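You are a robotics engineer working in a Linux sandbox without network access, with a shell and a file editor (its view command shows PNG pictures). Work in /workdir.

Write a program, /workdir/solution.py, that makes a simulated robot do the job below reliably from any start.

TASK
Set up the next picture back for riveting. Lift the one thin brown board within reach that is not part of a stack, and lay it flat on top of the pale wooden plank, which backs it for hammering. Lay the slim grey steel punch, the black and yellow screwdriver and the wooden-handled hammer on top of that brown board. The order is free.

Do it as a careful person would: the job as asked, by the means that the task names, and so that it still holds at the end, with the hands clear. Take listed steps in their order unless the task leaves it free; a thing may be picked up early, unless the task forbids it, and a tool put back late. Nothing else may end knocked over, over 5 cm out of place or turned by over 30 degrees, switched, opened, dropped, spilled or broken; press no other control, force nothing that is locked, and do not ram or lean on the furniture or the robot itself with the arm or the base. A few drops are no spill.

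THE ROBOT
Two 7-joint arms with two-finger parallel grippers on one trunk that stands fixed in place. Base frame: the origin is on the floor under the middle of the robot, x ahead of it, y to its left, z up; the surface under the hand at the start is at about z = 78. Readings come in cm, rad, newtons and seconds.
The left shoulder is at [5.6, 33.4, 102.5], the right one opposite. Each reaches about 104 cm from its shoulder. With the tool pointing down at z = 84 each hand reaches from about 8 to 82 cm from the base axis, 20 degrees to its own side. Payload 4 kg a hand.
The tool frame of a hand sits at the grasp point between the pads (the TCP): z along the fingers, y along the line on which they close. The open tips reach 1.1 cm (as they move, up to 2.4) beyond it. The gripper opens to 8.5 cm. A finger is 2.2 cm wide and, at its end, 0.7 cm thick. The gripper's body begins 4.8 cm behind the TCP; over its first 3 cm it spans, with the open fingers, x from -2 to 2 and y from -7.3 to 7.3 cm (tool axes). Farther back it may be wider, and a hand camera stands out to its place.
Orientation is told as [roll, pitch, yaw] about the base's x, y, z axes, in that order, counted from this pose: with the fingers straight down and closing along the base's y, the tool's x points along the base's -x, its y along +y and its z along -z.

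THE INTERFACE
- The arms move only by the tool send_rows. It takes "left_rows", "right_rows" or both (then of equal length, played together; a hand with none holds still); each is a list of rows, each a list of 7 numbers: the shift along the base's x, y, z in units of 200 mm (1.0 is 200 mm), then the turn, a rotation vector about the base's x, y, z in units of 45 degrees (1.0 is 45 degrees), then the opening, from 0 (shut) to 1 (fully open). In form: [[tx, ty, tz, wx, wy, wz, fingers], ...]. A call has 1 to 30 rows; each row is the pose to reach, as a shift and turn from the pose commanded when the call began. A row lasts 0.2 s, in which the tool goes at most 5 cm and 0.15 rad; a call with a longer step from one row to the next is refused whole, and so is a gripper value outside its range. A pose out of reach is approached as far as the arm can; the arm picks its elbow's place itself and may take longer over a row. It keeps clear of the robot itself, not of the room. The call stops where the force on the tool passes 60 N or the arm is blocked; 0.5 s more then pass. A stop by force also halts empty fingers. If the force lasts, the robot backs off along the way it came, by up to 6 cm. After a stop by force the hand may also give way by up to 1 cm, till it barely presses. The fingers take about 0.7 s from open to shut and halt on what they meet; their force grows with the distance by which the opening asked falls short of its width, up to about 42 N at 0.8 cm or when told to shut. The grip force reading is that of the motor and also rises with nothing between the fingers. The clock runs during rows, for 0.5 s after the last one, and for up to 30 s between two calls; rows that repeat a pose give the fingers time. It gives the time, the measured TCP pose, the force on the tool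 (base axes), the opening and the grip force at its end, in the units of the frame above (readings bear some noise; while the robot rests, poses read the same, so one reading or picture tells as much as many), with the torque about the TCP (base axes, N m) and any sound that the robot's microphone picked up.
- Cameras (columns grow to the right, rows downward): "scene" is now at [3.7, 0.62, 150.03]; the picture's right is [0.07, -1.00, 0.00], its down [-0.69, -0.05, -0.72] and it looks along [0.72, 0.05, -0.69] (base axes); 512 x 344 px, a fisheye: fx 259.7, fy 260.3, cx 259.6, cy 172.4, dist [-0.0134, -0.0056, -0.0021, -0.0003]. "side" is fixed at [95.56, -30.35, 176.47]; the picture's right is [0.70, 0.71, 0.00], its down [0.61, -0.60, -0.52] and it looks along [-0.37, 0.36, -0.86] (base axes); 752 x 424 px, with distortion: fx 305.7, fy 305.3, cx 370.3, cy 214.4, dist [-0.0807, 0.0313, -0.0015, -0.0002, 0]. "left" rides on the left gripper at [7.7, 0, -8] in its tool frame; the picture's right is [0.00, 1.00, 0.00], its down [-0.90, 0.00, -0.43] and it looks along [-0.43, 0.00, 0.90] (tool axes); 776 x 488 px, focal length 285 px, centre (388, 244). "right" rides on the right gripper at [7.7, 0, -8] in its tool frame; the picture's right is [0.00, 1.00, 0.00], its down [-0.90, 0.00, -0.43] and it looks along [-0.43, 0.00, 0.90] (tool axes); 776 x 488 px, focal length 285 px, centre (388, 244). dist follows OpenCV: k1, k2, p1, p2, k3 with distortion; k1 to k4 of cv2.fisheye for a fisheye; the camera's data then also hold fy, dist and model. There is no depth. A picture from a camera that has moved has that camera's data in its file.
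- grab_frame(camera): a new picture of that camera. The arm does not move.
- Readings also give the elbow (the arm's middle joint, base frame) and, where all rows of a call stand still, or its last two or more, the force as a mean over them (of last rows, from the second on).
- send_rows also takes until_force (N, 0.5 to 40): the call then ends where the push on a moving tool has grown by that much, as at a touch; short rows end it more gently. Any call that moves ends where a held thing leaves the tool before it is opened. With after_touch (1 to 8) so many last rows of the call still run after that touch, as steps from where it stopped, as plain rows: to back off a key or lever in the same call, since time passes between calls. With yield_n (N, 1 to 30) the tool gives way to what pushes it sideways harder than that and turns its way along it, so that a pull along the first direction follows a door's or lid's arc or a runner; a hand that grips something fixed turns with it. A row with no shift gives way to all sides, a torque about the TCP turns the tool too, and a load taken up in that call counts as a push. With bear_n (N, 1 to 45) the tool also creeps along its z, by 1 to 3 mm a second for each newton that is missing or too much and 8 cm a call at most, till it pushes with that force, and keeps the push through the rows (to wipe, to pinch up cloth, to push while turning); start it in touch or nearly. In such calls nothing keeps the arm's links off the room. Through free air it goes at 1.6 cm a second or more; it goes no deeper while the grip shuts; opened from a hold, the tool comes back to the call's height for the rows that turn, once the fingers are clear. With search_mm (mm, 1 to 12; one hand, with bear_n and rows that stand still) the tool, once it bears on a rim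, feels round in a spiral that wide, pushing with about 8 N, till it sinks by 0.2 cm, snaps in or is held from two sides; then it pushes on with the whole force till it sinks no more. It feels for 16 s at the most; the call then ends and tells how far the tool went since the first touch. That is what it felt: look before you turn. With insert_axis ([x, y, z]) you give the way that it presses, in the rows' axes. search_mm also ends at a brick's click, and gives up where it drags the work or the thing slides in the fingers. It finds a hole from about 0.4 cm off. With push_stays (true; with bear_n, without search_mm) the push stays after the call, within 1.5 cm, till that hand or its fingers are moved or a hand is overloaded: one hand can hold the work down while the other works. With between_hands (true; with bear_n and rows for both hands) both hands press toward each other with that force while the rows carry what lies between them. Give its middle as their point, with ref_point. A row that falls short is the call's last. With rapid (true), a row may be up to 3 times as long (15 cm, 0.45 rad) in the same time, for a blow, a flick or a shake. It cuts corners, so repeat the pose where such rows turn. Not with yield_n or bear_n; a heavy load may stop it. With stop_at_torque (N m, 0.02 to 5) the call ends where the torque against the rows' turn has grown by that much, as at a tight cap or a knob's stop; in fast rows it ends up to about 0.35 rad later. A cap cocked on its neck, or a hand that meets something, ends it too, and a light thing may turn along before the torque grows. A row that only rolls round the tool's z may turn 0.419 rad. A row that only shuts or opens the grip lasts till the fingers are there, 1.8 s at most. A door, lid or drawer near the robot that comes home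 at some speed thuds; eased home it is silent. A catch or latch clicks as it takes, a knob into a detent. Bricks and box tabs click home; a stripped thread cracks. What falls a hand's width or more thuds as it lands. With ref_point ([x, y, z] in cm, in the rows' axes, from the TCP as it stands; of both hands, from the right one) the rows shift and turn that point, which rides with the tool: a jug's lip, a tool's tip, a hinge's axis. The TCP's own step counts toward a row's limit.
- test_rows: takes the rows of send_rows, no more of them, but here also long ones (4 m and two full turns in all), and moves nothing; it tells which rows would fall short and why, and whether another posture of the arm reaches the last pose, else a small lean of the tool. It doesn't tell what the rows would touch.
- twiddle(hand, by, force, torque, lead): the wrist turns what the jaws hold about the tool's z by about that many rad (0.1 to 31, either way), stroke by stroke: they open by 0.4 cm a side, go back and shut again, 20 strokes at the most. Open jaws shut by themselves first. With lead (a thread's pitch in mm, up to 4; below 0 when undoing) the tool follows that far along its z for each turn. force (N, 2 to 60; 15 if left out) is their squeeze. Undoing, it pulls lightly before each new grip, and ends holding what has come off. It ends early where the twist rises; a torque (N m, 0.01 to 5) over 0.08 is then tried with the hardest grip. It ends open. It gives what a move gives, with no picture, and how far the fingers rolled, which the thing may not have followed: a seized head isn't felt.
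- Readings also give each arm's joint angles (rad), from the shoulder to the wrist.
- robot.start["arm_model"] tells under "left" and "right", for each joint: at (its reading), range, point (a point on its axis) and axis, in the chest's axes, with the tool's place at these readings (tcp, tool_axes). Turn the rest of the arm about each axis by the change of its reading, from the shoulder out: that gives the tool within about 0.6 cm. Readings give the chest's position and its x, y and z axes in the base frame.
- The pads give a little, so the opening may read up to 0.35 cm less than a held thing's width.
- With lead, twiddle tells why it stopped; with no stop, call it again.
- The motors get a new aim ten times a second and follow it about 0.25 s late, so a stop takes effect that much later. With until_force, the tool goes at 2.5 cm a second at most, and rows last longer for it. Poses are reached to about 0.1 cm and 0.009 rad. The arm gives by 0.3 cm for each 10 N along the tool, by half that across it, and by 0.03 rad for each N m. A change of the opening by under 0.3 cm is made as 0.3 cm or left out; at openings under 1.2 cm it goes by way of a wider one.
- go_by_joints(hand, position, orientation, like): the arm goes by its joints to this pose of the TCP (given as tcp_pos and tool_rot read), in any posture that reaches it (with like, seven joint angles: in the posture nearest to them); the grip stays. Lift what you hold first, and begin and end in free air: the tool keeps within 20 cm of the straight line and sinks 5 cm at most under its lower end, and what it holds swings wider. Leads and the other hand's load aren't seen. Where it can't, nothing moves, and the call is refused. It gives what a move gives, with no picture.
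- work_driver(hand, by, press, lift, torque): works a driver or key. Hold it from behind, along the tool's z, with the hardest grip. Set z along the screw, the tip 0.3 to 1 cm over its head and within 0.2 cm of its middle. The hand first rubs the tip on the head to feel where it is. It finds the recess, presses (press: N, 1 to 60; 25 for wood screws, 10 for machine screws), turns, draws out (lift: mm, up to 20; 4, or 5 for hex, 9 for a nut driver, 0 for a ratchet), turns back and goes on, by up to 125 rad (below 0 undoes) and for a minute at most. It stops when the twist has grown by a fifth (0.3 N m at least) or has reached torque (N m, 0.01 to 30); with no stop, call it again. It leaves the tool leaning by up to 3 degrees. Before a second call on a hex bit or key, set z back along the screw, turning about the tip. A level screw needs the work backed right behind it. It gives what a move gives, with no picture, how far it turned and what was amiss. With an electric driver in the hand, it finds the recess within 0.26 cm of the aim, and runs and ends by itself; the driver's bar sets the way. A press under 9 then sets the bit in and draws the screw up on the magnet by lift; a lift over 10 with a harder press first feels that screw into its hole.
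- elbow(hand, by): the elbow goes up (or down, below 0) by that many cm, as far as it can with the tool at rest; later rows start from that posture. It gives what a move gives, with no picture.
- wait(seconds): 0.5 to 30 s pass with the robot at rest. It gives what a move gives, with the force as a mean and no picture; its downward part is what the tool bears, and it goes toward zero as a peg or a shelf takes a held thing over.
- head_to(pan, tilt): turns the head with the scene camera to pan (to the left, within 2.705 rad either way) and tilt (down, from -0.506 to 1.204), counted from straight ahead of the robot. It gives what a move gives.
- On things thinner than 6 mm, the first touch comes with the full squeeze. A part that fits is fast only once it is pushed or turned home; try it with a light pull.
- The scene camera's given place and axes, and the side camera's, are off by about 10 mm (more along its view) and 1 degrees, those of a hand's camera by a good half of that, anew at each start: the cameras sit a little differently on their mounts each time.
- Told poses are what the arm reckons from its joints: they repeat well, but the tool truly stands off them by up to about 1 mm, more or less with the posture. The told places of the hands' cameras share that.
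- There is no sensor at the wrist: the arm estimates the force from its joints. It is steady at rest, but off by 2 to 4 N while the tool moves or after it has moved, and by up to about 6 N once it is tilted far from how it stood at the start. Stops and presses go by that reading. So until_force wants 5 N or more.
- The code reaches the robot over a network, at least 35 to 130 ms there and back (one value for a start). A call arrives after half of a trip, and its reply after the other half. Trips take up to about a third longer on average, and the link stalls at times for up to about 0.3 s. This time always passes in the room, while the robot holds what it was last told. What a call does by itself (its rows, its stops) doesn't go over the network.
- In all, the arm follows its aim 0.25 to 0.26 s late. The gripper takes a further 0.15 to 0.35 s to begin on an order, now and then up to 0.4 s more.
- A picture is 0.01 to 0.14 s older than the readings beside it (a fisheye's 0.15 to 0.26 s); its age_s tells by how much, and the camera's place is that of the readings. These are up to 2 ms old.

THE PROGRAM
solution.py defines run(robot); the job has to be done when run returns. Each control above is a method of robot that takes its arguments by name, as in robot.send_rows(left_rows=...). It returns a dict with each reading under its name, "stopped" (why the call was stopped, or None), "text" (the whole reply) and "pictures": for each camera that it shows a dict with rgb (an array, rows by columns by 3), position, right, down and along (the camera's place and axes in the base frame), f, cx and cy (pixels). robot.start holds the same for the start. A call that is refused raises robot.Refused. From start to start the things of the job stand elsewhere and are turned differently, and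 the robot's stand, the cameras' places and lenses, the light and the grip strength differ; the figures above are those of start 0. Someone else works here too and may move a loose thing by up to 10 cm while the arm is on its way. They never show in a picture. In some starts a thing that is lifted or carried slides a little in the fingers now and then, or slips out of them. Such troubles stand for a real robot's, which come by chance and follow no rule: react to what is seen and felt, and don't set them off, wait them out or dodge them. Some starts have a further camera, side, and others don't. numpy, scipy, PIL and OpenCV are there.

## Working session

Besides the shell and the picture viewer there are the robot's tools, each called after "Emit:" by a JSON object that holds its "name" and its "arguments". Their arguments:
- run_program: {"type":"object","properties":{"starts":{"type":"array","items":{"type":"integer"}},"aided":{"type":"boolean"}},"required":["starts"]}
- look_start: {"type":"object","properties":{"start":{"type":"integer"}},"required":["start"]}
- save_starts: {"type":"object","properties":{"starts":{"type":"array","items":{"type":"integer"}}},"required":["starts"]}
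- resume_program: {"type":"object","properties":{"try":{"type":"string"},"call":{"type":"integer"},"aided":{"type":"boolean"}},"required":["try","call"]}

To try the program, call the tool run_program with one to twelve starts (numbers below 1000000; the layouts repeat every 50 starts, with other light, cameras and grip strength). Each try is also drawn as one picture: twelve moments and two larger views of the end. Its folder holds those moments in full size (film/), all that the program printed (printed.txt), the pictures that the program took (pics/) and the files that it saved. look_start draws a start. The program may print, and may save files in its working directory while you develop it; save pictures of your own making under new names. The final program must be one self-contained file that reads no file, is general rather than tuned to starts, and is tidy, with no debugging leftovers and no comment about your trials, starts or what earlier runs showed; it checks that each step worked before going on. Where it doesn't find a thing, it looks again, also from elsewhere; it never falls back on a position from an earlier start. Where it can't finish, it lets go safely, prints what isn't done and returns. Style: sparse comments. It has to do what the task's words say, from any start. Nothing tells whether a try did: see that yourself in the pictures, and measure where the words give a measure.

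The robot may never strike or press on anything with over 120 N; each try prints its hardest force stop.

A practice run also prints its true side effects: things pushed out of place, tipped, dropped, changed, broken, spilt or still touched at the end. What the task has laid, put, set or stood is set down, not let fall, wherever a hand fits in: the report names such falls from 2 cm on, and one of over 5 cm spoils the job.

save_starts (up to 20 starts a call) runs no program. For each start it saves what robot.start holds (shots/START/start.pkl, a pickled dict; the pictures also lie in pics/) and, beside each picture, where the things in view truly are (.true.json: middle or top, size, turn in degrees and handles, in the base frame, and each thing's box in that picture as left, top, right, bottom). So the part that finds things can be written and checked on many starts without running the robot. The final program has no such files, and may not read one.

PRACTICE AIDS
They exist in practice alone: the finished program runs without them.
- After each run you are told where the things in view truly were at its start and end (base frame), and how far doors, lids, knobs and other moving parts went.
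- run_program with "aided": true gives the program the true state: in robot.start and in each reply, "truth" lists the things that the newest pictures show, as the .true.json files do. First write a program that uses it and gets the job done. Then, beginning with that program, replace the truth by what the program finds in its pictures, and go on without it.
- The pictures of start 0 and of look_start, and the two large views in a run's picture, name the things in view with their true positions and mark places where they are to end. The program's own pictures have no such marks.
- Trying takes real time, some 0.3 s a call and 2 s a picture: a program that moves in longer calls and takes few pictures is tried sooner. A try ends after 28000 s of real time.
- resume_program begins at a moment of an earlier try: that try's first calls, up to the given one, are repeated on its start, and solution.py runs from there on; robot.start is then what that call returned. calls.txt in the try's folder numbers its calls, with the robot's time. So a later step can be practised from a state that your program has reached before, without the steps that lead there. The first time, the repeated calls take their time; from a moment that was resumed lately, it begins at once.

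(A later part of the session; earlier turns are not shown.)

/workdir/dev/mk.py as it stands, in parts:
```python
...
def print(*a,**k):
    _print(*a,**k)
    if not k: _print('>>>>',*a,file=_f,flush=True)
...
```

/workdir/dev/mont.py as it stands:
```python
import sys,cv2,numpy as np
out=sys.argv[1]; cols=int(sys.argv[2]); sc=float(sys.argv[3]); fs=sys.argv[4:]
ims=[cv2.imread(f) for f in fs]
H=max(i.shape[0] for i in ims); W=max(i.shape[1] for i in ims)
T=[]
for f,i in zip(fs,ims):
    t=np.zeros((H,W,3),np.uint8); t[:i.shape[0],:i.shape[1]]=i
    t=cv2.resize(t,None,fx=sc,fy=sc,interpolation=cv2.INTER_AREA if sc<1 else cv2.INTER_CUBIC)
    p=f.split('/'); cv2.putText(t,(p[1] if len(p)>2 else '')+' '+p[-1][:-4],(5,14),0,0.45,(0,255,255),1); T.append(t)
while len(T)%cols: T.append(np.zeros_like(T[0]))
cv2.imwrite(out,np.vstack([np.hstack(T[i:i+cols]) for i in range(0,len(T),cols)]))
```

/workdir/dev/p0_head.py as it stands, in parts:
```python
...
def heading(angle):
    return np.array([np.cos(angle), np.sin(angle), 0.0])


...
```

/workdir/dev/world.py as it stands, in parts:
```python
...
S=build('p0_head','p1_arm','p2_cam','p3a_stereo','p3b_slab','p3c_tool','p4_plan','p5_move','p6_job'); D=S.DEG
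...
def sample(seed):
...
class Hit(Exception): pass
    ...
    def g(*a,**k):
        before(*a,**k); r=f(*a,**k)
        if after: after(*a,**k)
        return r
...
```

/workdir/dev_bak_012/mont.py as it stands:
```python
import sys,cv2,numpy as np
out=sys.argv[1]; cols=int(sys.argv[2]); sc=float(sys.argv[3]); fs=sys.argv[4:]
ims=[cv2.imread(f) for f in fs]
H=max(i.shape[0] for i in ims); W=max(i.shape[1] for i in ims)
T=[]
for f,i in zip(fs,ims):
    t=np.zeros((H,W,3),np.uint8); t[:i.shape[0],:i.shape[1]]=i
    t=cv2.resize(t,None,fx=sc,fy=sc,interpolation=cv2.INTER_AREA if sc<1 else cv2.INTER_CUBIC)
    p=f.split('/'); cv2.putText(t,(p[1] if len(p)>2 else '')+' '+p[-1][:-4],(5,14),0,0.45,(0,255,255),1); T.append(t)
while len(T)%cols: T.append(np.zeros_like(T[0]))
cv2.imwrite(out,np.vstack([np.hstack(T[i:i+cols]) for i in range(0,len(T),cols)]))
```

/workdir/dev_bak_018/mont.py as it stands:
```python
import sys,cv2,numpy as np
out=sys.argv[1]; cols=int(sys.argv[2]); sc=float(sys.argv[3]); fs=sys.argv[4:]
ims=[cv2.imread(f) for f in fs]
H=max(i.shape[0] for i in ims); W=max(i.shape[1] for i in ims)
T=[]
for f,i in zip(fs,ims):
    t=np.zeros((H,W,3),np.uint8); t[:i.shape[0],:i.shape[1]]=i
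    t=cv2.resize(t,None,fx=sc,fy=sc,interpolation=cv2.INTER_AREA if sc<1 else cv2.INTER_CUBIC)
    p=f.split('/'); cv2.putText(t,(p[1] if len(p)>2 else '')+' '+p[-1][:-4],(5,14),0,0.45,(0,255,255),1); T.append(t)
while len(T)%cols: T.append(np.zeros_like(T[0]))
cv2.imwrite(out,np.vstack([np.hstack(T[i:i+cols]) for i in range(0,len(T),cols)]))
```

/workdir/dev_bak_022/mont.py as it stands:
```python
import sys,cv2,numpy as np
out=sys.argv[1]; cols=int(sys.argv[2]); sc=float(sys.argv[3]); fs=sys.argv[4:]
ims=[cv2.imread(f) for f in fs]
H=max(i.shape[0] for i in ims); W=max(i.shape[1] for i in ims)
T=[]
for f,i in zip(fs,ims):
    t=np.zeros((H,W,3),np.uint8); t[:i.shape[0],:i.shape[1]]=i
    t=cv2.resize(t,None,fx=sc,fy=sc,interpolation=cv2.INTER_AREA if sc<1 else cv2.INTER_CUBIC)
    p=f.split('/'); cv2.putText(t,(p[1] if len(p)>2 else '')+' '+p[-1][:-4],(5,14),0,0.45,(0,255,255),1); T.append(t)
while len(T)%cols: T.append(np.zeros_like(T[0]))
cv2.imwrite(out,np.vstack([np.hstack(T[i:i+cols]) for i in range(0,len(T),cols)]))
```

View /workdir/dev/a.png

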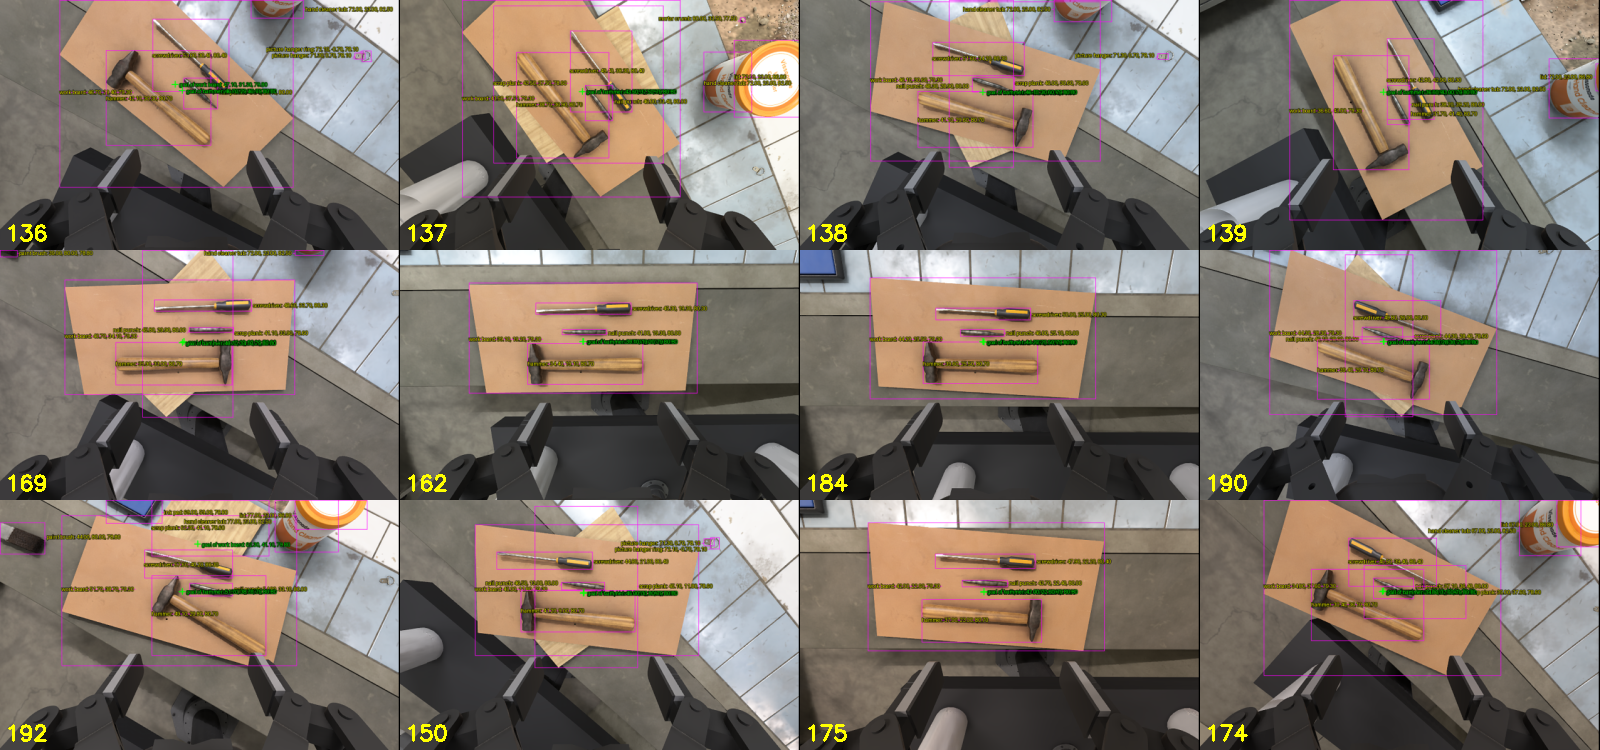

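```bash
cd /workdir/dev; python - <<'E'
from world import *
R=[]
for s in range(50):
    t=sample(s)['hammer']; g=t.at+S.heading(t.yaw)*-6.5
    R.append((round(float(np.hypot(g[0]-5.6,g[1]+33.4))),s))
print(sorted(R)[::-1][:22])
E
```

```text
[(99, 20), (96, 40), (90, 11), (86, 43), (86, 41), (86, 14), (86, 13), (85, 19), (84, 22), (83, 35), (82, 47), (82, 32), (81, 34), (81, 24), (80, 33), (79, 36), (77, 44), (77, 2), (76, 18), (74, 12), (74, 10), (71, 15)]
```

Emit:
{"name": "run_program", "arguments": {"starts": [161,193,191,164,163,172,185,197,194,170]}}

```text
start 161: the program ran to its end; ended at 297 s after 181 calls; force stops 0; side effects: none; picture: runs/042_start161/film.png
truly, at the start (base frame, cm): work board middle [67.0, 23.0, 87.4], turned -90.0 degrees; scrap plank middle [40.0, 6.8, 78.6], turned 115.0 degrees; nail punch middle [32.9, -33.4, 78.5], turned -172.0 degrees; screwdriver middle [48.8, -28.8, 78.9], turned 144.0 degrees; hammer middle [87.8, -4.4, 79.2], turned 130.0 degrees; paint brush middle [34.0, 80.0, 78.8], turned -82.0 degrees; picture hanger ring middle [67.1, -0.7, 78.1], turned to -2.9 degrees (shut 0.0, open 100.0); picture hanger middle [66.3, 0.7, 78.1], turned -150.0 degrees; ink pad middle [59.0, 59.0, 78.8], turned -90.0 degrees; glue bottle middle [34.0, 96.0, 86.7], turned -80.0 degrees
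truly, at the end (base frame, cm): work board middle [39.9, 6.8, 79.3], turned -65.0 degrees; scrap plank middle [40.0, 6.8, 78.6], turned 115.0 degrees; nail punch middle [41.6, 7.7, 80.0], turned 115.0 degrees; screwdriver middle [45.5, 9.3, 80.4], turned 115.0 degrees; hammer middle [35.6, 4.8, 80.7], turned 113.0 degrees; picture hanger middle [66.3, 0.7, 78.1], turned -150.0 degrees; paint brush middle [34.0, 80.0, 78.8], turned -82.0 degrees; lid middle [67.0, 23.0, 86.8], turned -90.0 degrees; hand cleaner tub middle [67.0, 23.0, 82.5], turned -90.0 degrees; glue bottle middle [34.0, 96.0, 86.7], turned -80.0 degrees
truly, parts that move: picture hanger ring turns from 0 (shut) to 100 (open) degrees: -2.9 at the start, -2.9 to -2.9 on the way, -2.9 at the end; picture hanger ring turns from 0 (shut) to 100 (open) degrees: 26.7 at the start, 26.7 to 26.7 on the way, 26.7 at the end; picture hanger ring turns from 0 (shut) to 100 (open) degrees: -6.9 at the start, -6.9 to -6.9 on the way, -6.9 at the end; picture hanger ring turns from 0 (shut) to 100 (open) degrees: 29.5 at the start, 29.5 to 29.5 on the way, 29.5 at the end; picture hanger ring turns from 0 (shut) to 100 (open) degrees: 5.9 at the start, 5.9 to 5.9 on the way, 5.9 at the end; picture hanger ring turns from 0 (shut) to 100 (open) degrees: -2.9 at the start, -2.9 to -2.9 on the way, -2.9 at the end; picture hanger ring turns from 0 (shut) to 100 (open) degrees: 26.6 at the start, 26.6 to 26.6 on the way, 26.6 at the end; picture hanger ring turns from 0 (shut) to 100 (open) degrees: 18.8 at the start, 18.8 to 18.8 on the way, 18.8 at the end
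The board and the three tools are in place.

start 193: the program ran to its end; ended at 286 s after 178 calls; force stops 0; side effects: none; picture: runs/042_start193/film.png
truly, at the start (base frame, cm): work board middle [72.0, 23.0, 87.4], turned -90.0 degrees; scrap plank middle [44.8, 16.5, 78.6], turned -176.0 degrees; nail punch middle [48.1, -35.1, 78.5], turned 92.0 degrees; screwdriver middle [99.3, -10.6, 78.9], turned -17.0 degrees; hammer middle [97.8, -22.5, 79.2], turned 9.0 degrees; paint brush middle [39.0, 80.0, 78.8], turned -82.0 degrees; ink pad middle [64.0, 59.0, 78.8], turned -90.0 degrees; picture hanger middle [71.3, 0.7, 78.1], turned -150.0 degrees; glue bottle middle [39.0, 96.0, 86.7], turned -80.0 degrees
truly, at the end (base frame, cm): work board middle [44.7, 16.4, 79.3], turned -86.0 degrees; scrap plank middle [44.8, 16.5, 78.6], turned -176.0 degrees; nail punch middle [46.4, 16.6, 80.0], turned 94.0 degrees; screwdriver middle [51.0, 16.8, 80.3], turned 93.0 degrees; hammer middle [39.9, 16.1, 80.7], turned 93.0 degrees; hand cleaner tub middle [72.0, 23.0, 82.5], turned -90.0 degrees; paint brush middle [39.0, 80.0, 78.8], turned -82.0 degrees; picture hanger middle [71.3, 0.7, 78.1], turned -150.0 degrees
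truly, parts that move: picture hanger ring turns from 0 (shut) to 100 (open) degrees: -2.9 at the start, -2.9 to -2.9 on the way, -2.9 at the end; picture hanger ring turns from 0 (shut) to 100 (open) degrees: 26.7 at the start, 26.6 to 26.7 on the way, 26.6 at the end; picture hanger ring turns from 0 (shut) to 100 (open) degrees: 5.9 at the start, 5.9 to 5.9 on the way, 5.9 at the end; picture hanger ring turns from 0 (shut) to 100 (open) degrees: 29.5 at the start, 29.5 to 29.6 on the way, 29.6 at the end; picture hanger ring turns from 0 (shut) to 100 (open) degrees: -2.9 at the start, -2.9 to -2.9 on the way, -2.9 at the end; picture hanger ring turns from 0 (shut) to 100 (open) degrees: 26.6 at the start, 26.6 to 26.6 on the way, 26.6 at the end; picture hanger ring turns from 0 (shut) to 100 (open) degrees: 18.8 at the start, 18.8 to 18.8 on the way, 18.8 at the end; picture hanger ring turns from 0 (shut) to 100 (open) degrees: -6.9 at the start, -6.9 to -6.6 on the way, -6.6 at the end
The board and the three tools are in place.

start 191: the program ran to its end; ended at 305 s after 183 calls; force stops 0; side effects: none; picture: runs/042_start191/film.png
truly, at the start (base frame, cm): work board middle [77.0, 18.0, 87.4], turned -90.0 degrees; scrap plank middle [46.6, 10.6, 78.6], turned 131.0 degrees; nail punch middle [62.4, -48.9, 78.5], turned -121.0 degrees; screwdriver middle [86.2, -28.0, 78.9], turned -177.0 degrees; hammer middle [95.1, -10.4, 79.2], turned -4.0 degrees
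truly, at the end (base frame, cm): work board middle [46.4, 10.6, 79.3], turned -50.0 degrees; scrap plank middle [46.6, 10.6, 78.6], turned 131.0 degrees; nail punch middle [47.8, 11.8, 80.0], turned 130.0 degrees; screwdriver middle [51.1, 14.5, 80.4], turned 131.0 degrees; hammer middle [43.0, 7.0, 80.7], turned 130.0 degrees; lid middle [77.0, 18.0, 86.8], turned -90.0 degrees; picture hanger middle [76.3, -4.3, 78.1], turned -150.0 degrees; hand cleaner tub middle [77.0, 18.0, 82.5], turned -90.0 degrees; picture hanger ring middle [77.1, -5.7, 78.1], turned to -2.9 degrees (shut 0.0, open 100.0); paint brush middle [44.0, 75.0, 78.8], turned -82.0 degrees
truly, parts that move: picture hanger ring turns from 0 (shut) to 100 (open) degrees: -2.9 at the start, -2.9 to -2.9 on the way, -2.9 at the end; picture hanger ring turns from 0 (shut) to 100 (open) degrees: 26.7 at the start, 26.6 to 26.7 on the way, 26.6 at the end; picture hanger ring turns from 0 (shut) to 100 (open) degrees: 5.9 at the start, 5.9 to 5.9 on the way, 5.9 at the end; picture hanger ring turns from 0 (shut) to 100 (open) degrees: 29.5 at the start, 29.5 to 29.6 on the way, 29.6 at the end; picture hanger ring turns from 0 (shut) to 100 (open) degrees: -2.9 at the start, -2.9 to -2.9 on the way, -2.9 at the end; picture hanger ring turns from 0 (shut) to 100 (open) degrees: -6.9 at the start, -6.9 to -6.6 on the way, -6.6 at the end; picture hanger ring turns from 0 (shut) to 100 (open) degrees: 18.8 at the start, 18.8 to 18.8 on the way, 18.8 at the end; picture hanger ring turns from 0 (shut) to 100 (open) degrees: -13.7 at the start, -13.7 to -13.7 on the way, -13.7 at the end
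The board and the three tools are in place.

start 164: the program ran to its end; ended at 321 s after 214 calls; force stops 0; side effects: none; picture: runs/042_start164/film.png
truly, at the start (base frame, cm): work board middle [72.0, 18.0, 87.4], turned -90.0 degrees; scrap plank middle [43.8, 21.4, 78.6], turned 17.0 degrees; nail punch middle [42.5, -7.5, 78.5], turned 162.0 degrees; screwdriver middle [95.4, -19.1, 78.9], turned 2.0 degrees; hammer middle [75.7, 4.8, 79.2], turned -173.0 degrees; hand cleaner tub middle [72.0, 18.0, 82.5], turned -90.0 degrees; picture hanger ring middle [72.1, -5.7, 78.1], turned to -2.9 degrees (shut 0.0, open 100.0); picture hanger middle [71.3, -4.3, 78.1], turned -150.0 degrees; ink pad middle [64.0, 54.0, 78.8], turned -90.0 degrees; tile shard middle [79.1, 45.3, 77.5], turned -90.0 degrees
truly, at the end (base frame, cm): work board middle [43.6, 21.6, 79.3], turned -73.0 degrees; scrap plank middle [43.8, 21.4, 78.6], turned 17.0 degrees; nail punch middle [45.3, 21.8, 80.0], turned 107.0 degrees; screwdriver middle [49.3, 23.1, 80.4], turned 107.0 degrees; hammer middle [39.2, 20.0, 80.7], turned -73.0 degrees; lid middle [72.0, 18.0, 86.8], turned -90.0 degrees; hand cleaner tub middle [72.0, 18.0, 82.5], turned -90.0 degrees; paint brush middle [39.0, 75.0, 78.8], turned -82.0 degrees; glue bottle middle [39.0, 91.0, 86.7], turned -80.0 degrees
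truly, parts that move: picture hanger ring turns from 0 (shut) to 100 (open) degrees: -2.9 at the start, -2.9 to -2.9 on the way, -2.9 at the end; picture hanger ring turns from 0 (shut) to 100 (open) degrees: 26.7 at the start, 26.7 to 26.7 on the way, 26.7 at the end; picture hanger ring turns from 0 (shut) to 100 (open) degrees: 29.5 at the start, 29.5 to 29.5 on the way, 29.5 at the end; picture hanger ring turns from 0 (shut) to 100 (open) degrees: 5.9 at the start, 5.9 to 5.9 on the way, 5.9 at the end; picture hanger ring turns from 0 (shut) to 100 (open) degrees: -6.9 at the start, -6.9 to -6.9 on the way, -6.9 at the end; picture hanger ring turns from 0 (shut) to 100 (open) degrees: -2.9 at the start, -2.9 to -2.9 on the way, -2.9 at the end; picture hanger ring turns from 0 (shut) to 100 (open) degrees: 26.6 at the start, 26.6 to 26.6 on the way, 26.6 at the end; picture hanger ring turns from 0 (shut) to 100 (open) degrees: 18.8 at the start, 18.8 to 18.8 on the way, 18.8 at the end
Trying again: the hammer is no longer between the fingers.
The board and the three tools are in place.

start 163: the program ran to its end; ended at 299 s after 184 calls; force stops 0; side effects: none; picture: runs/042_start163/film.png
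truly, at the start (base frame, cm): work board middle [72.0, 23.0, 87.4], turned -90.0 degrees; scrap plank middle [41.7, 29.7, 78.6], turned -69.0 degrees; nail punch middle [61.1, -10.7, 78.5], turned -25.0 degrees; screwdriver middle [57.1, -24.0, 78.9], turned 132.0 degrees; hammer middle [90.3, 0.8, 79.2], turned -15.0 degrees; hand cleaner tub middle [72.0, 23.0, 82.5], turned -90.0 degrees; picture hanger middle [71.3, 0.7, 78.1], turned -150.0 degrees; picture hanger ring middle [72.1, -0.7, 78.1], turned to -2.9 degrees (shut 0.0, open 100.0)
truly, at the end (base frame, cm): work board middle [41.5, 30.1, 79.3], turned -69.0 degrees; scrap plank middle [41.7, 29.7, 78.6], turned -69.0 degrees; nail punch middle [44.6, 26.9, 80.0], turned 111.0 degrees; screwdriver middle [47.2, 31.7, 80.4], turned 111.0 degrees; hammer middle [37.0, 27.9, 80.7], turned 110.0 degrees; lid middle [72.0, 23.0, 86.8], turned -90.0 degrees; hand cleaner tub middle [72.0, 23.0, 82.5], turned -90.0 degrees; paint brush middle [39.0, 80.0, 78.8], turned -82.0 degrees
truly, parts that move: picture hanger ring turns from 0 (shut) to 100 (open) degrees: -2.9 at the start, -2.9 to 26.7 on the way, -2.9 at the end; picture hanger ring turns from 0 (shut) to 100 (open) degrees: 26.7 at the start, 26.7 to 26.7 on the way, 26.7 at the end; picture hanger ring turns from 0 (shut) to 100 (open) degrees: 29.5 at the start, 29.5 to 29.5 on the way, 29.5 at the end; picture hanger ring turns from 0 (shut) to 100 (open) degrees: 5.9 at the start, 5.9 to 5.9 on the way, 5.9 at the end; picture hanger ring turns from 0 (shut) to 100 (open) degrees: -6.9 at the start, -6.9 to -6.9 on the way, -6.9 at the end; picture hanger ring turns from 0 (shut) to 100 (open) degrees: -2.9 at the start, -2.9 to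 -2.9 on the way, -2.9 at the end; picture hanger ring turns from 0 (shut) to 100 (open) degrees: 26.6 at the start, 26.6 to 26.6 on the way, 26.6 at the end
The board and the three tools are in place.

start 172: the program ran to its end; ended at 301 s after 183 calls; force stops 0; side effects: none; picture: runs/042_start172/film.png
truly, at the start (base frame, cm): work board middle [67.0, 23.0, 87.4], turned -90.0 degrees; scrap plank middle [38.5, 25.5, 78.6], turned -44.0 degrees; nail punch middle [54.2, -43.7, 78.5], turned 52.0 degrees; screwdriver middle [78.0, -18.9, 78.9], turned 175.0 degrees; hammer middle [91.9, -9.3, 79.2], turned -8.0 degrees; picture hanger ring middle [67.1, -0.7, 78.1], turned to -2.9 degrees (shut 0.0, open 100.0); picture hanger middle [66.3, 0.7, 78.1], turned -150.0 degrees; ink pad middle [59.0, 59.0, 78.8], turned -90.0 degrees
truly, at the end (base frame, cm): work board middle [38.3, 25.5, 79.3], turned -71.0 degrees; scrap plank middle [38.5, 25.5, 78.6], turned -44.0 degrees; nail punch middle [40.0, 26.2, 80.0], turned 109.0 degrees; screwdriver middle [44.4, 25.2, 80.3], turned -70.0 degrees; hammer middle [33.1, 25.4, 80.7], turned 108.0 degrees; paint brush middle [34.0, 80.0, 78.8], turned -82.0 degrees; glue bottle middle [34.0, 96.0, 86.7], turned -80.0 degrees
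truly, parts that move: picture hanger ring turns from 0 (shut) to 100 (open) degrees: -2.9 at the start, -2.9 to -2.9 on the way, -2.9 at the end; picture hanger ring turns from 0 (shut) to 100 (open) degrees: 26.7 at the start, 26.7 to 26.7 on the way, 26.7 at the end; picture hanger ring turns from 0 (shut) to 100 (open) degrees: -6.9 at the start, -6.9 to -6.9 on the way, -6.9 at the end; picture hanger ring turns from 0 (shut) to 100 (open) degrees: 29.5 at the start, 29.5 to 29.5 on the way, 29.5 at the end; picture hanger ring turns from 0 (shut) to 100 (open) degrees: 5.9 at the start, 5.9 to 5.9 on the way, 5.9 at the end; picture hanger ring turns from 0 (shut) to 100 (open) degrees: 26.6 at the start, 26.6 to 26.6 on the way, 26.6 at the end; picture hanger ring turns from 0 (shut) to 100 (open) degrees: 18.8 at the start, 18.8 to 18.8 on the way, 18.8 at the end; picture hanger ring turns from 0 (shut) to 100 (open) degrees: -2.9 at the start, -2.9 to -2.9 on the way, -2.9 at the end
The board and the three tools are in place.

start 185: the program ran to its end; ended at 309 s after 179 calls; force stops 0; side effects: none; picture: runs/042_start185/film.png
truly, at the start (base frame, cm): work board middle [67.0, 23.0, 87.4], turned -90.0 degrees; scrap plank middle [34.8, 36.3, 78.6], turned -76.0 degrees; nail punch middle [27.2, -18.4, 78.5], turned -51.0 degrees; screwdriver middle [89.1, -5.8, 78.9], turned -5.0 degrees; hammer middle [94.1, -18.0, 79.2], turned 3.0 degrees; hand cleaner tub middle [67.0, 23.0, 82.5], turned -90.0 degrees; picture hanger middle [66.3, 0.7, 78.1], turned -150.0 degrees; ink pad middle [59.0, 59.0, 78.8], turned -90.0 degrees
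truly, at the end (base frame, cm): work board middle [34.7, 36.4, 79.3], turned -76.0 degrees; scrap plank middle [34.8, 36.3, 78.6], turned -76.0 degrees; nail punch middle [36.6, 36.4, 80.0], turned -75.0 degrees; screwdriver middle [40.6, 37.8, 80.3], turned 105.0 degrees; hammer middle [29.9, 35.3, 80.7], turned 103.0 degrees; lid middle [67.0, 23.0, 86.8], turned -90.0 degrees; paint brush middle [34.0, 80.0, 78.8], turned -82.0 degrees; hand cleaner tub middle [67.0, 23.0, 82.5], turned -90.0 degrees; ink pad middle [59.0, 59.0, 78.8], turned -90.0 degrees
truly, parts that move: picture hanger ring turns from 0 (shut) to 100 (open) degrees: -2.9 at the start, -2.9 to -2.9 on the way, -2.9 at the end; picture hanger ring turns from 0 (shut) to 100 (open) degrees: 26.7 at the start, 26.7 to 26.7 on the way, 26.7 at the end; picture hanger ring turns from 0 (shut) to 100 (open) degrees: -6.9 at the start, -6.9 to -6.9 on the way, -6.9 at the end; picture hanger ring turns from 0 (shut) to 100 (open) degrees: 29.5 at the start, 29.5 to 29.5 on the way, 29.5 at the end; picture hanger ring turns from 0 (shut) to 100 (open) degrees: 5.9 at the start, 5.9 to 5.9 on the way, 5.9 at the end; picture hanger ring turns from 0 (shut) to 100 (open) degrees: 10.4 at the start, 10.4 to 10.4 on the way, 10.4 at the end; picture hanger ring turns from 0 (shut) to 100 (open) degrees: -2.9 at the start, -2.9 to -2.9 on the way, -2.9 at the end; picture hanger ring turns from 0 (shut) to 100 (open) degrees: 26.6 at the start, 26.6 to 26.6 on the way, 26.6 at the end
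The board and the three tools are in place.

start 197: the program ran to its end; ended at 299 s after 182 calls; force stops 0; side effects: none; picture: runs/042_start197/film.png
truly, at the start (base frame, cm): work board middle [72.0, 18.0, 87.4], turned -90.0 degrees; scrap plank middle [51.3, 26.4, 78.6], turned -95.0 degrees; nail punch middle [30.9, -21.8, 78.5], turned 72.0 degrees; screwdriver middle [63.0, -37.2, 78.9], turned -132.0 degrees; hammer middle [87.0, -5.1, 79.2], turned 69.0 degrees; paint brush middle [39.0, 75.0, 78.8], turned -82.0 degrees; glue bottle middle [39.0, 91.0, 86.7], turned -80.0 degrees; rubber stamp middle [60.0, 80.0, 81.9], turned -90.0 degrees; ink pad middle [64.0, 54.0, 78.8], turned -90.0 degrees; picture hanger middle [71.3, -4.3, 78.1], turned -150.0 degrees; sanding block middle [39.0, 105.0, 79.5], turned -70.0 degrees
truly, at the end (base frame, cm): work board middle [50.8, 23.5, 79.3], turned -95.0 degrees; scrap plank middle [51.3, 26.4, 78.6], turned -95.0 degrees; nail punch middle [52.8, 26.6, 80.0], turned -95.0 degrees; screwdriver middle [56.9, 24.1, 80.3], turned 87.0 degrees; hammer middle [46.1, 27.0, 80.7], turned 84.0 degrees; lid middle [72.0, 18.0, 86.8], turned -90.0 degrees; hand cleaner tub middle [72.0, 18.0, 82.5], turned -90.0 degrees; paint brush middle [39.0, 75.0, 78.8], turned -82.0 degrees; picture hanger middle [71.3, -4.3, 78.1], turned -150.0 degrees; picture hanger ring middle [72.1, -5.7, 78.1], turned to -2.9 degrees (shut 0.0, open 100.0); glue bottle middle [39.0, 91.0, 86.7], turned -80.0 degrees
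truly, parts that move: picture hanger ring turns from 0 (shut) to 100 (open) degrees: -2.9 at the start, -2.9 to -2.9 on the way, -2.9 at the end; picture hanger ring turns from 0 (shut) to 100 (open) degrees: 26.7 at the start, 26.7 to 26.7 on the way, 26.7 at the end; picture hanger ring turns from 0 (shut) to 100 (open) degrees: 29.5 at the start, 29.5 to 29.5 on the way, 29.5 at the end; picture hanger ring turns from 0 (shut) to 100 (open) degrees: 5.9 at the start, 5.9 to 5.9 on the way, 5.9 at the end; picture hanger ring turns from 0 (shut) to 100 (open) degrees: -6.9 at the start, -6.9 to -6.9 on the way, -6.9 at the end; picture hanger ring turns from 0 (shut) to 100 (open) degrees: -2.9 at the start, -2.9 to -2.9 on the way, -2.9 at the end; picture hanger ring turns from 0 (shut) to 100 (open) degrees: 10.4 at the start, 10.4 to 10.4 on the way, 10.4 at the end
The board and the three tools are in place.

start 194: the program ran to its end; ended at 319 s after 189 calls; force stops 0; side effects: none; picture: runs/042_start194/film.png
truly, at the start (base frame, cm): work board middle [72.0, 23.0, 87.4], turned -90.0 degrees; scrap plank middle [44.1, 34.0, 78.6], turned -149.0 degrees; nail punch middle [50.5, -33.8, 78.5], turned -78.0 degrees; screwdriver middle [102.1, -1.8, 78.9], turned 33.0 degrees; hammer middle [75.3, -19.8, 79.2], turned 169.0 degrees; hand cleaner tub middle [72.0, 23.0, 82.5], turned -90.0 degrees; picture hanger middle [71.3, 0.7, 78.1], turned -150.0 degrees
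truly, at the end (base frame, cm): work board middle [44.1, 33.9, 79.3], turned -64.0 degrees; scrap plank middle [44.1, 34.0, 78.6], turned -149.0 degrees; nail punch middle [47.0, 31.6, 80.0], turned 115.0 degrees; screwdriver middle [49.3, 36.7, 80.4], turned 116.0 degrees; hammer middle [41.5, 28.4, 80.7], turned -64.0 degrees; lid middle [72.0, 23.0, 86.8], turned -90.0 degrees; hand cleaner tub middle [72.0, 23.0, 82.5], turned -90.0 degrees; paint brush middle [39.0, 80.0, 78.8], turned -82.0 degrees; ink pad middle [64.0, 59.0, 78.8], turned -90.0 degrees
truly, parts that move: picture hanger ring turns from 0 (shut) to 100 (open) degrees: -2.9 at the start, -2.9 to 26.6 on the way, 26.6 at the end; picture hanger ring turns from 0 (shut) to 100 (open) degrees: 26.7 at the start, 26.6 to 26.7 on the way, 26.6 at the end; picture hanger ring turns from 0 (shut) to 100 (open) degrees: -6.9 at the start, -6.9 to -6.9 on the way, -6.9 at the end; picture hanger ring turns from 0 (shut) to 100 (open) degrees: 29.5 at the start, 29.5 to 29.6 on the way, 29.6 at the end; picture hanger ring turns from 0 (shut) to 100 (open) degrees: 5.9 at the start, 5.9 to 5.9 on the way, 5.9 at the end; picture hanger ring turns from 0 (shut) to 100 (open) degrees: -2.9 at the start, -2.9 to -2.9 on the way, -2.9 at the end; picture hanger ring turns from 0 (shut) to 100 (open) degrees: 26.6 at the start, 26.6 to 26.6 on the way, 26.6 at the end; picture hanger ring turns from 0 (shut) to 100 (open) degrees: 18.8 at the start, 18.8 to 18.8 on the way, 18.8 at the end
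The board and the three tools are in place.

start 170: the program ran to its end; ended at 309 s after 184 calls; force stops 0; side effects: none; picture: runs/042_start170/film.png
truly, at the start (base frame, cm): work board middle [77.0, 18.0, 87.4], turned -90.0 degrees; scrap plank middle [50.5, -3.4, 78.6], turned -23.0 degrees; nail punch middle [38.4, -27.9, 78.5], turned 17.0 degrees; screwdriver middle [64.9, -37.4, 78.9], turned -128.0 degrees; hammer middle [95.1, -6.0, 79.2], turned 168.0 degrees; paint brush middle [44.0, 75.0, 78.8], turned -82.0 degrees; glue bottle middle [44.0, 91.0, 86.7], turned -80.0 degrees; rubber stamp middle [65.0, 80.0, 81.9], turned -90.0 degrees; ink pad middle [69.0, 54.0, 78.8], turned -90.0 degrees
truly, at the end (base frame, cm): work board middle [50.3, -3.3, 79.3], turned -70.0 degrees; scrap plank middle [50.5, -3.4, 78.6], turned -23.0 degrees; nail punch middle [52.2, -2.9, 80.0], turned 110.0 degrees; screwdriver middle [56.1, -1.3, 80.4], turned 110.0 degrees; hammer middle [46.4, -5.6, 80.7], turned -70.0 degrees; paint brush middle [44.0, 75.0, 78.8], turned -82.0 degrees; lid middle [77.0, 18.0, 86.8], turned -90.0 degrees
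truly, parts that move: picture hanger ring turns from 0 (shut) to 100 (open) degrees: -2.9 at the start, -2.9 to -2.9 on the way, -2.9 at the end; picture hanger ring turns from 0 (shut) to 100 (open) degrees: 26.7 at the start, 26.7 to 26.7 on the way, 26.7 at the end; picture hanger ring turns from 0 (shut) to 100 (open) degrees: 5.9 at the start, 5.9 to 5.9 on the way, 5.9 at the end; picture hanger ring turns from 0 (shut) to 100 (open) degrees: 29.5 at the start, 29.5 to 29.5 on the way, 29.5 at the end; picture hanger ring turns from 0 (shut) to 100 (open) degrees: -2.9 at the start, -2.9 to -2.9 on the way, -2.9 at the end
The board and the three tools are in place.
```

```bash
cd /workdir; cmp solution.py dev/final_041.py && echo same; python dev/mont.py dev/a.png 4 0.42 $(ls runs/041_start184/pics/*_right.png | awk -F/ '{n=substr($4,1,3)+0; if(n>=110) print}' | head -16)
```

```text
same
```

View /workdir/dev/a.png

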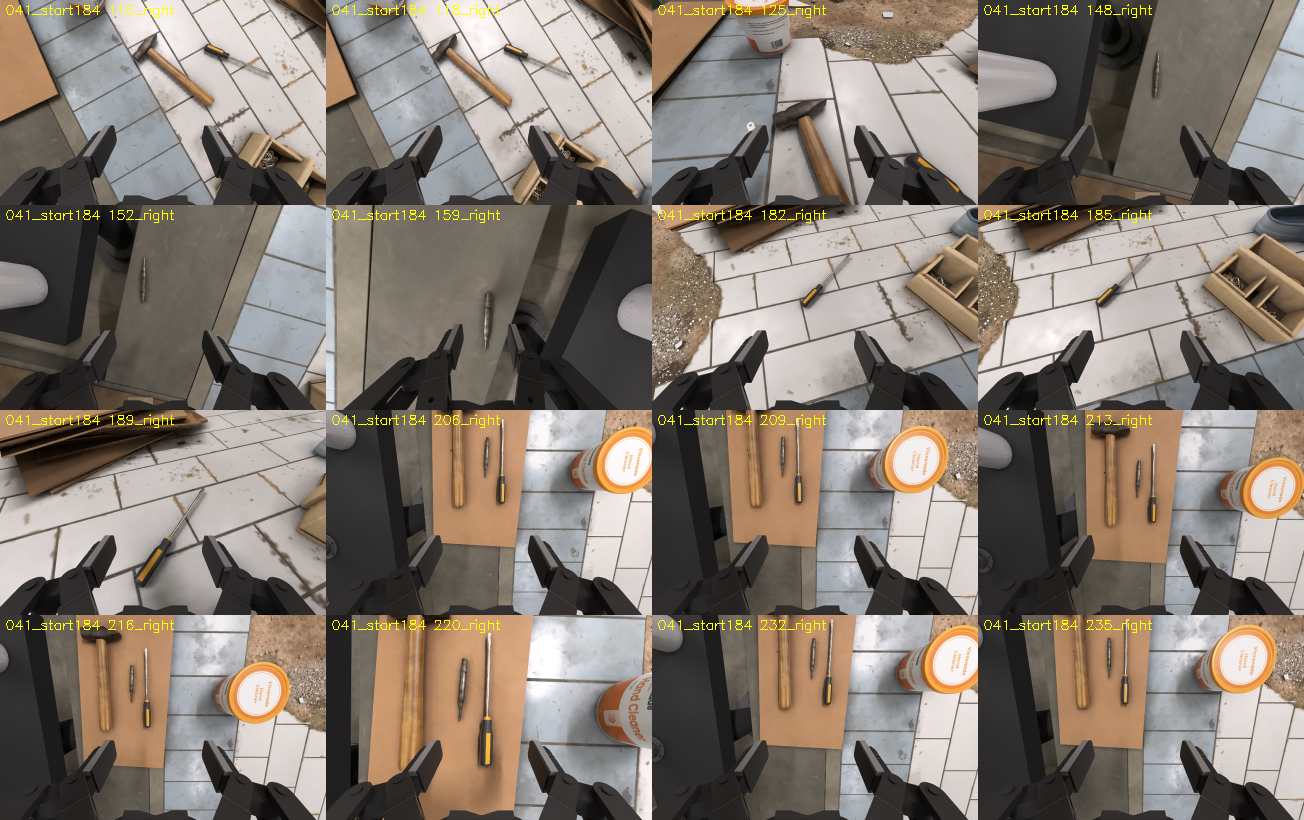

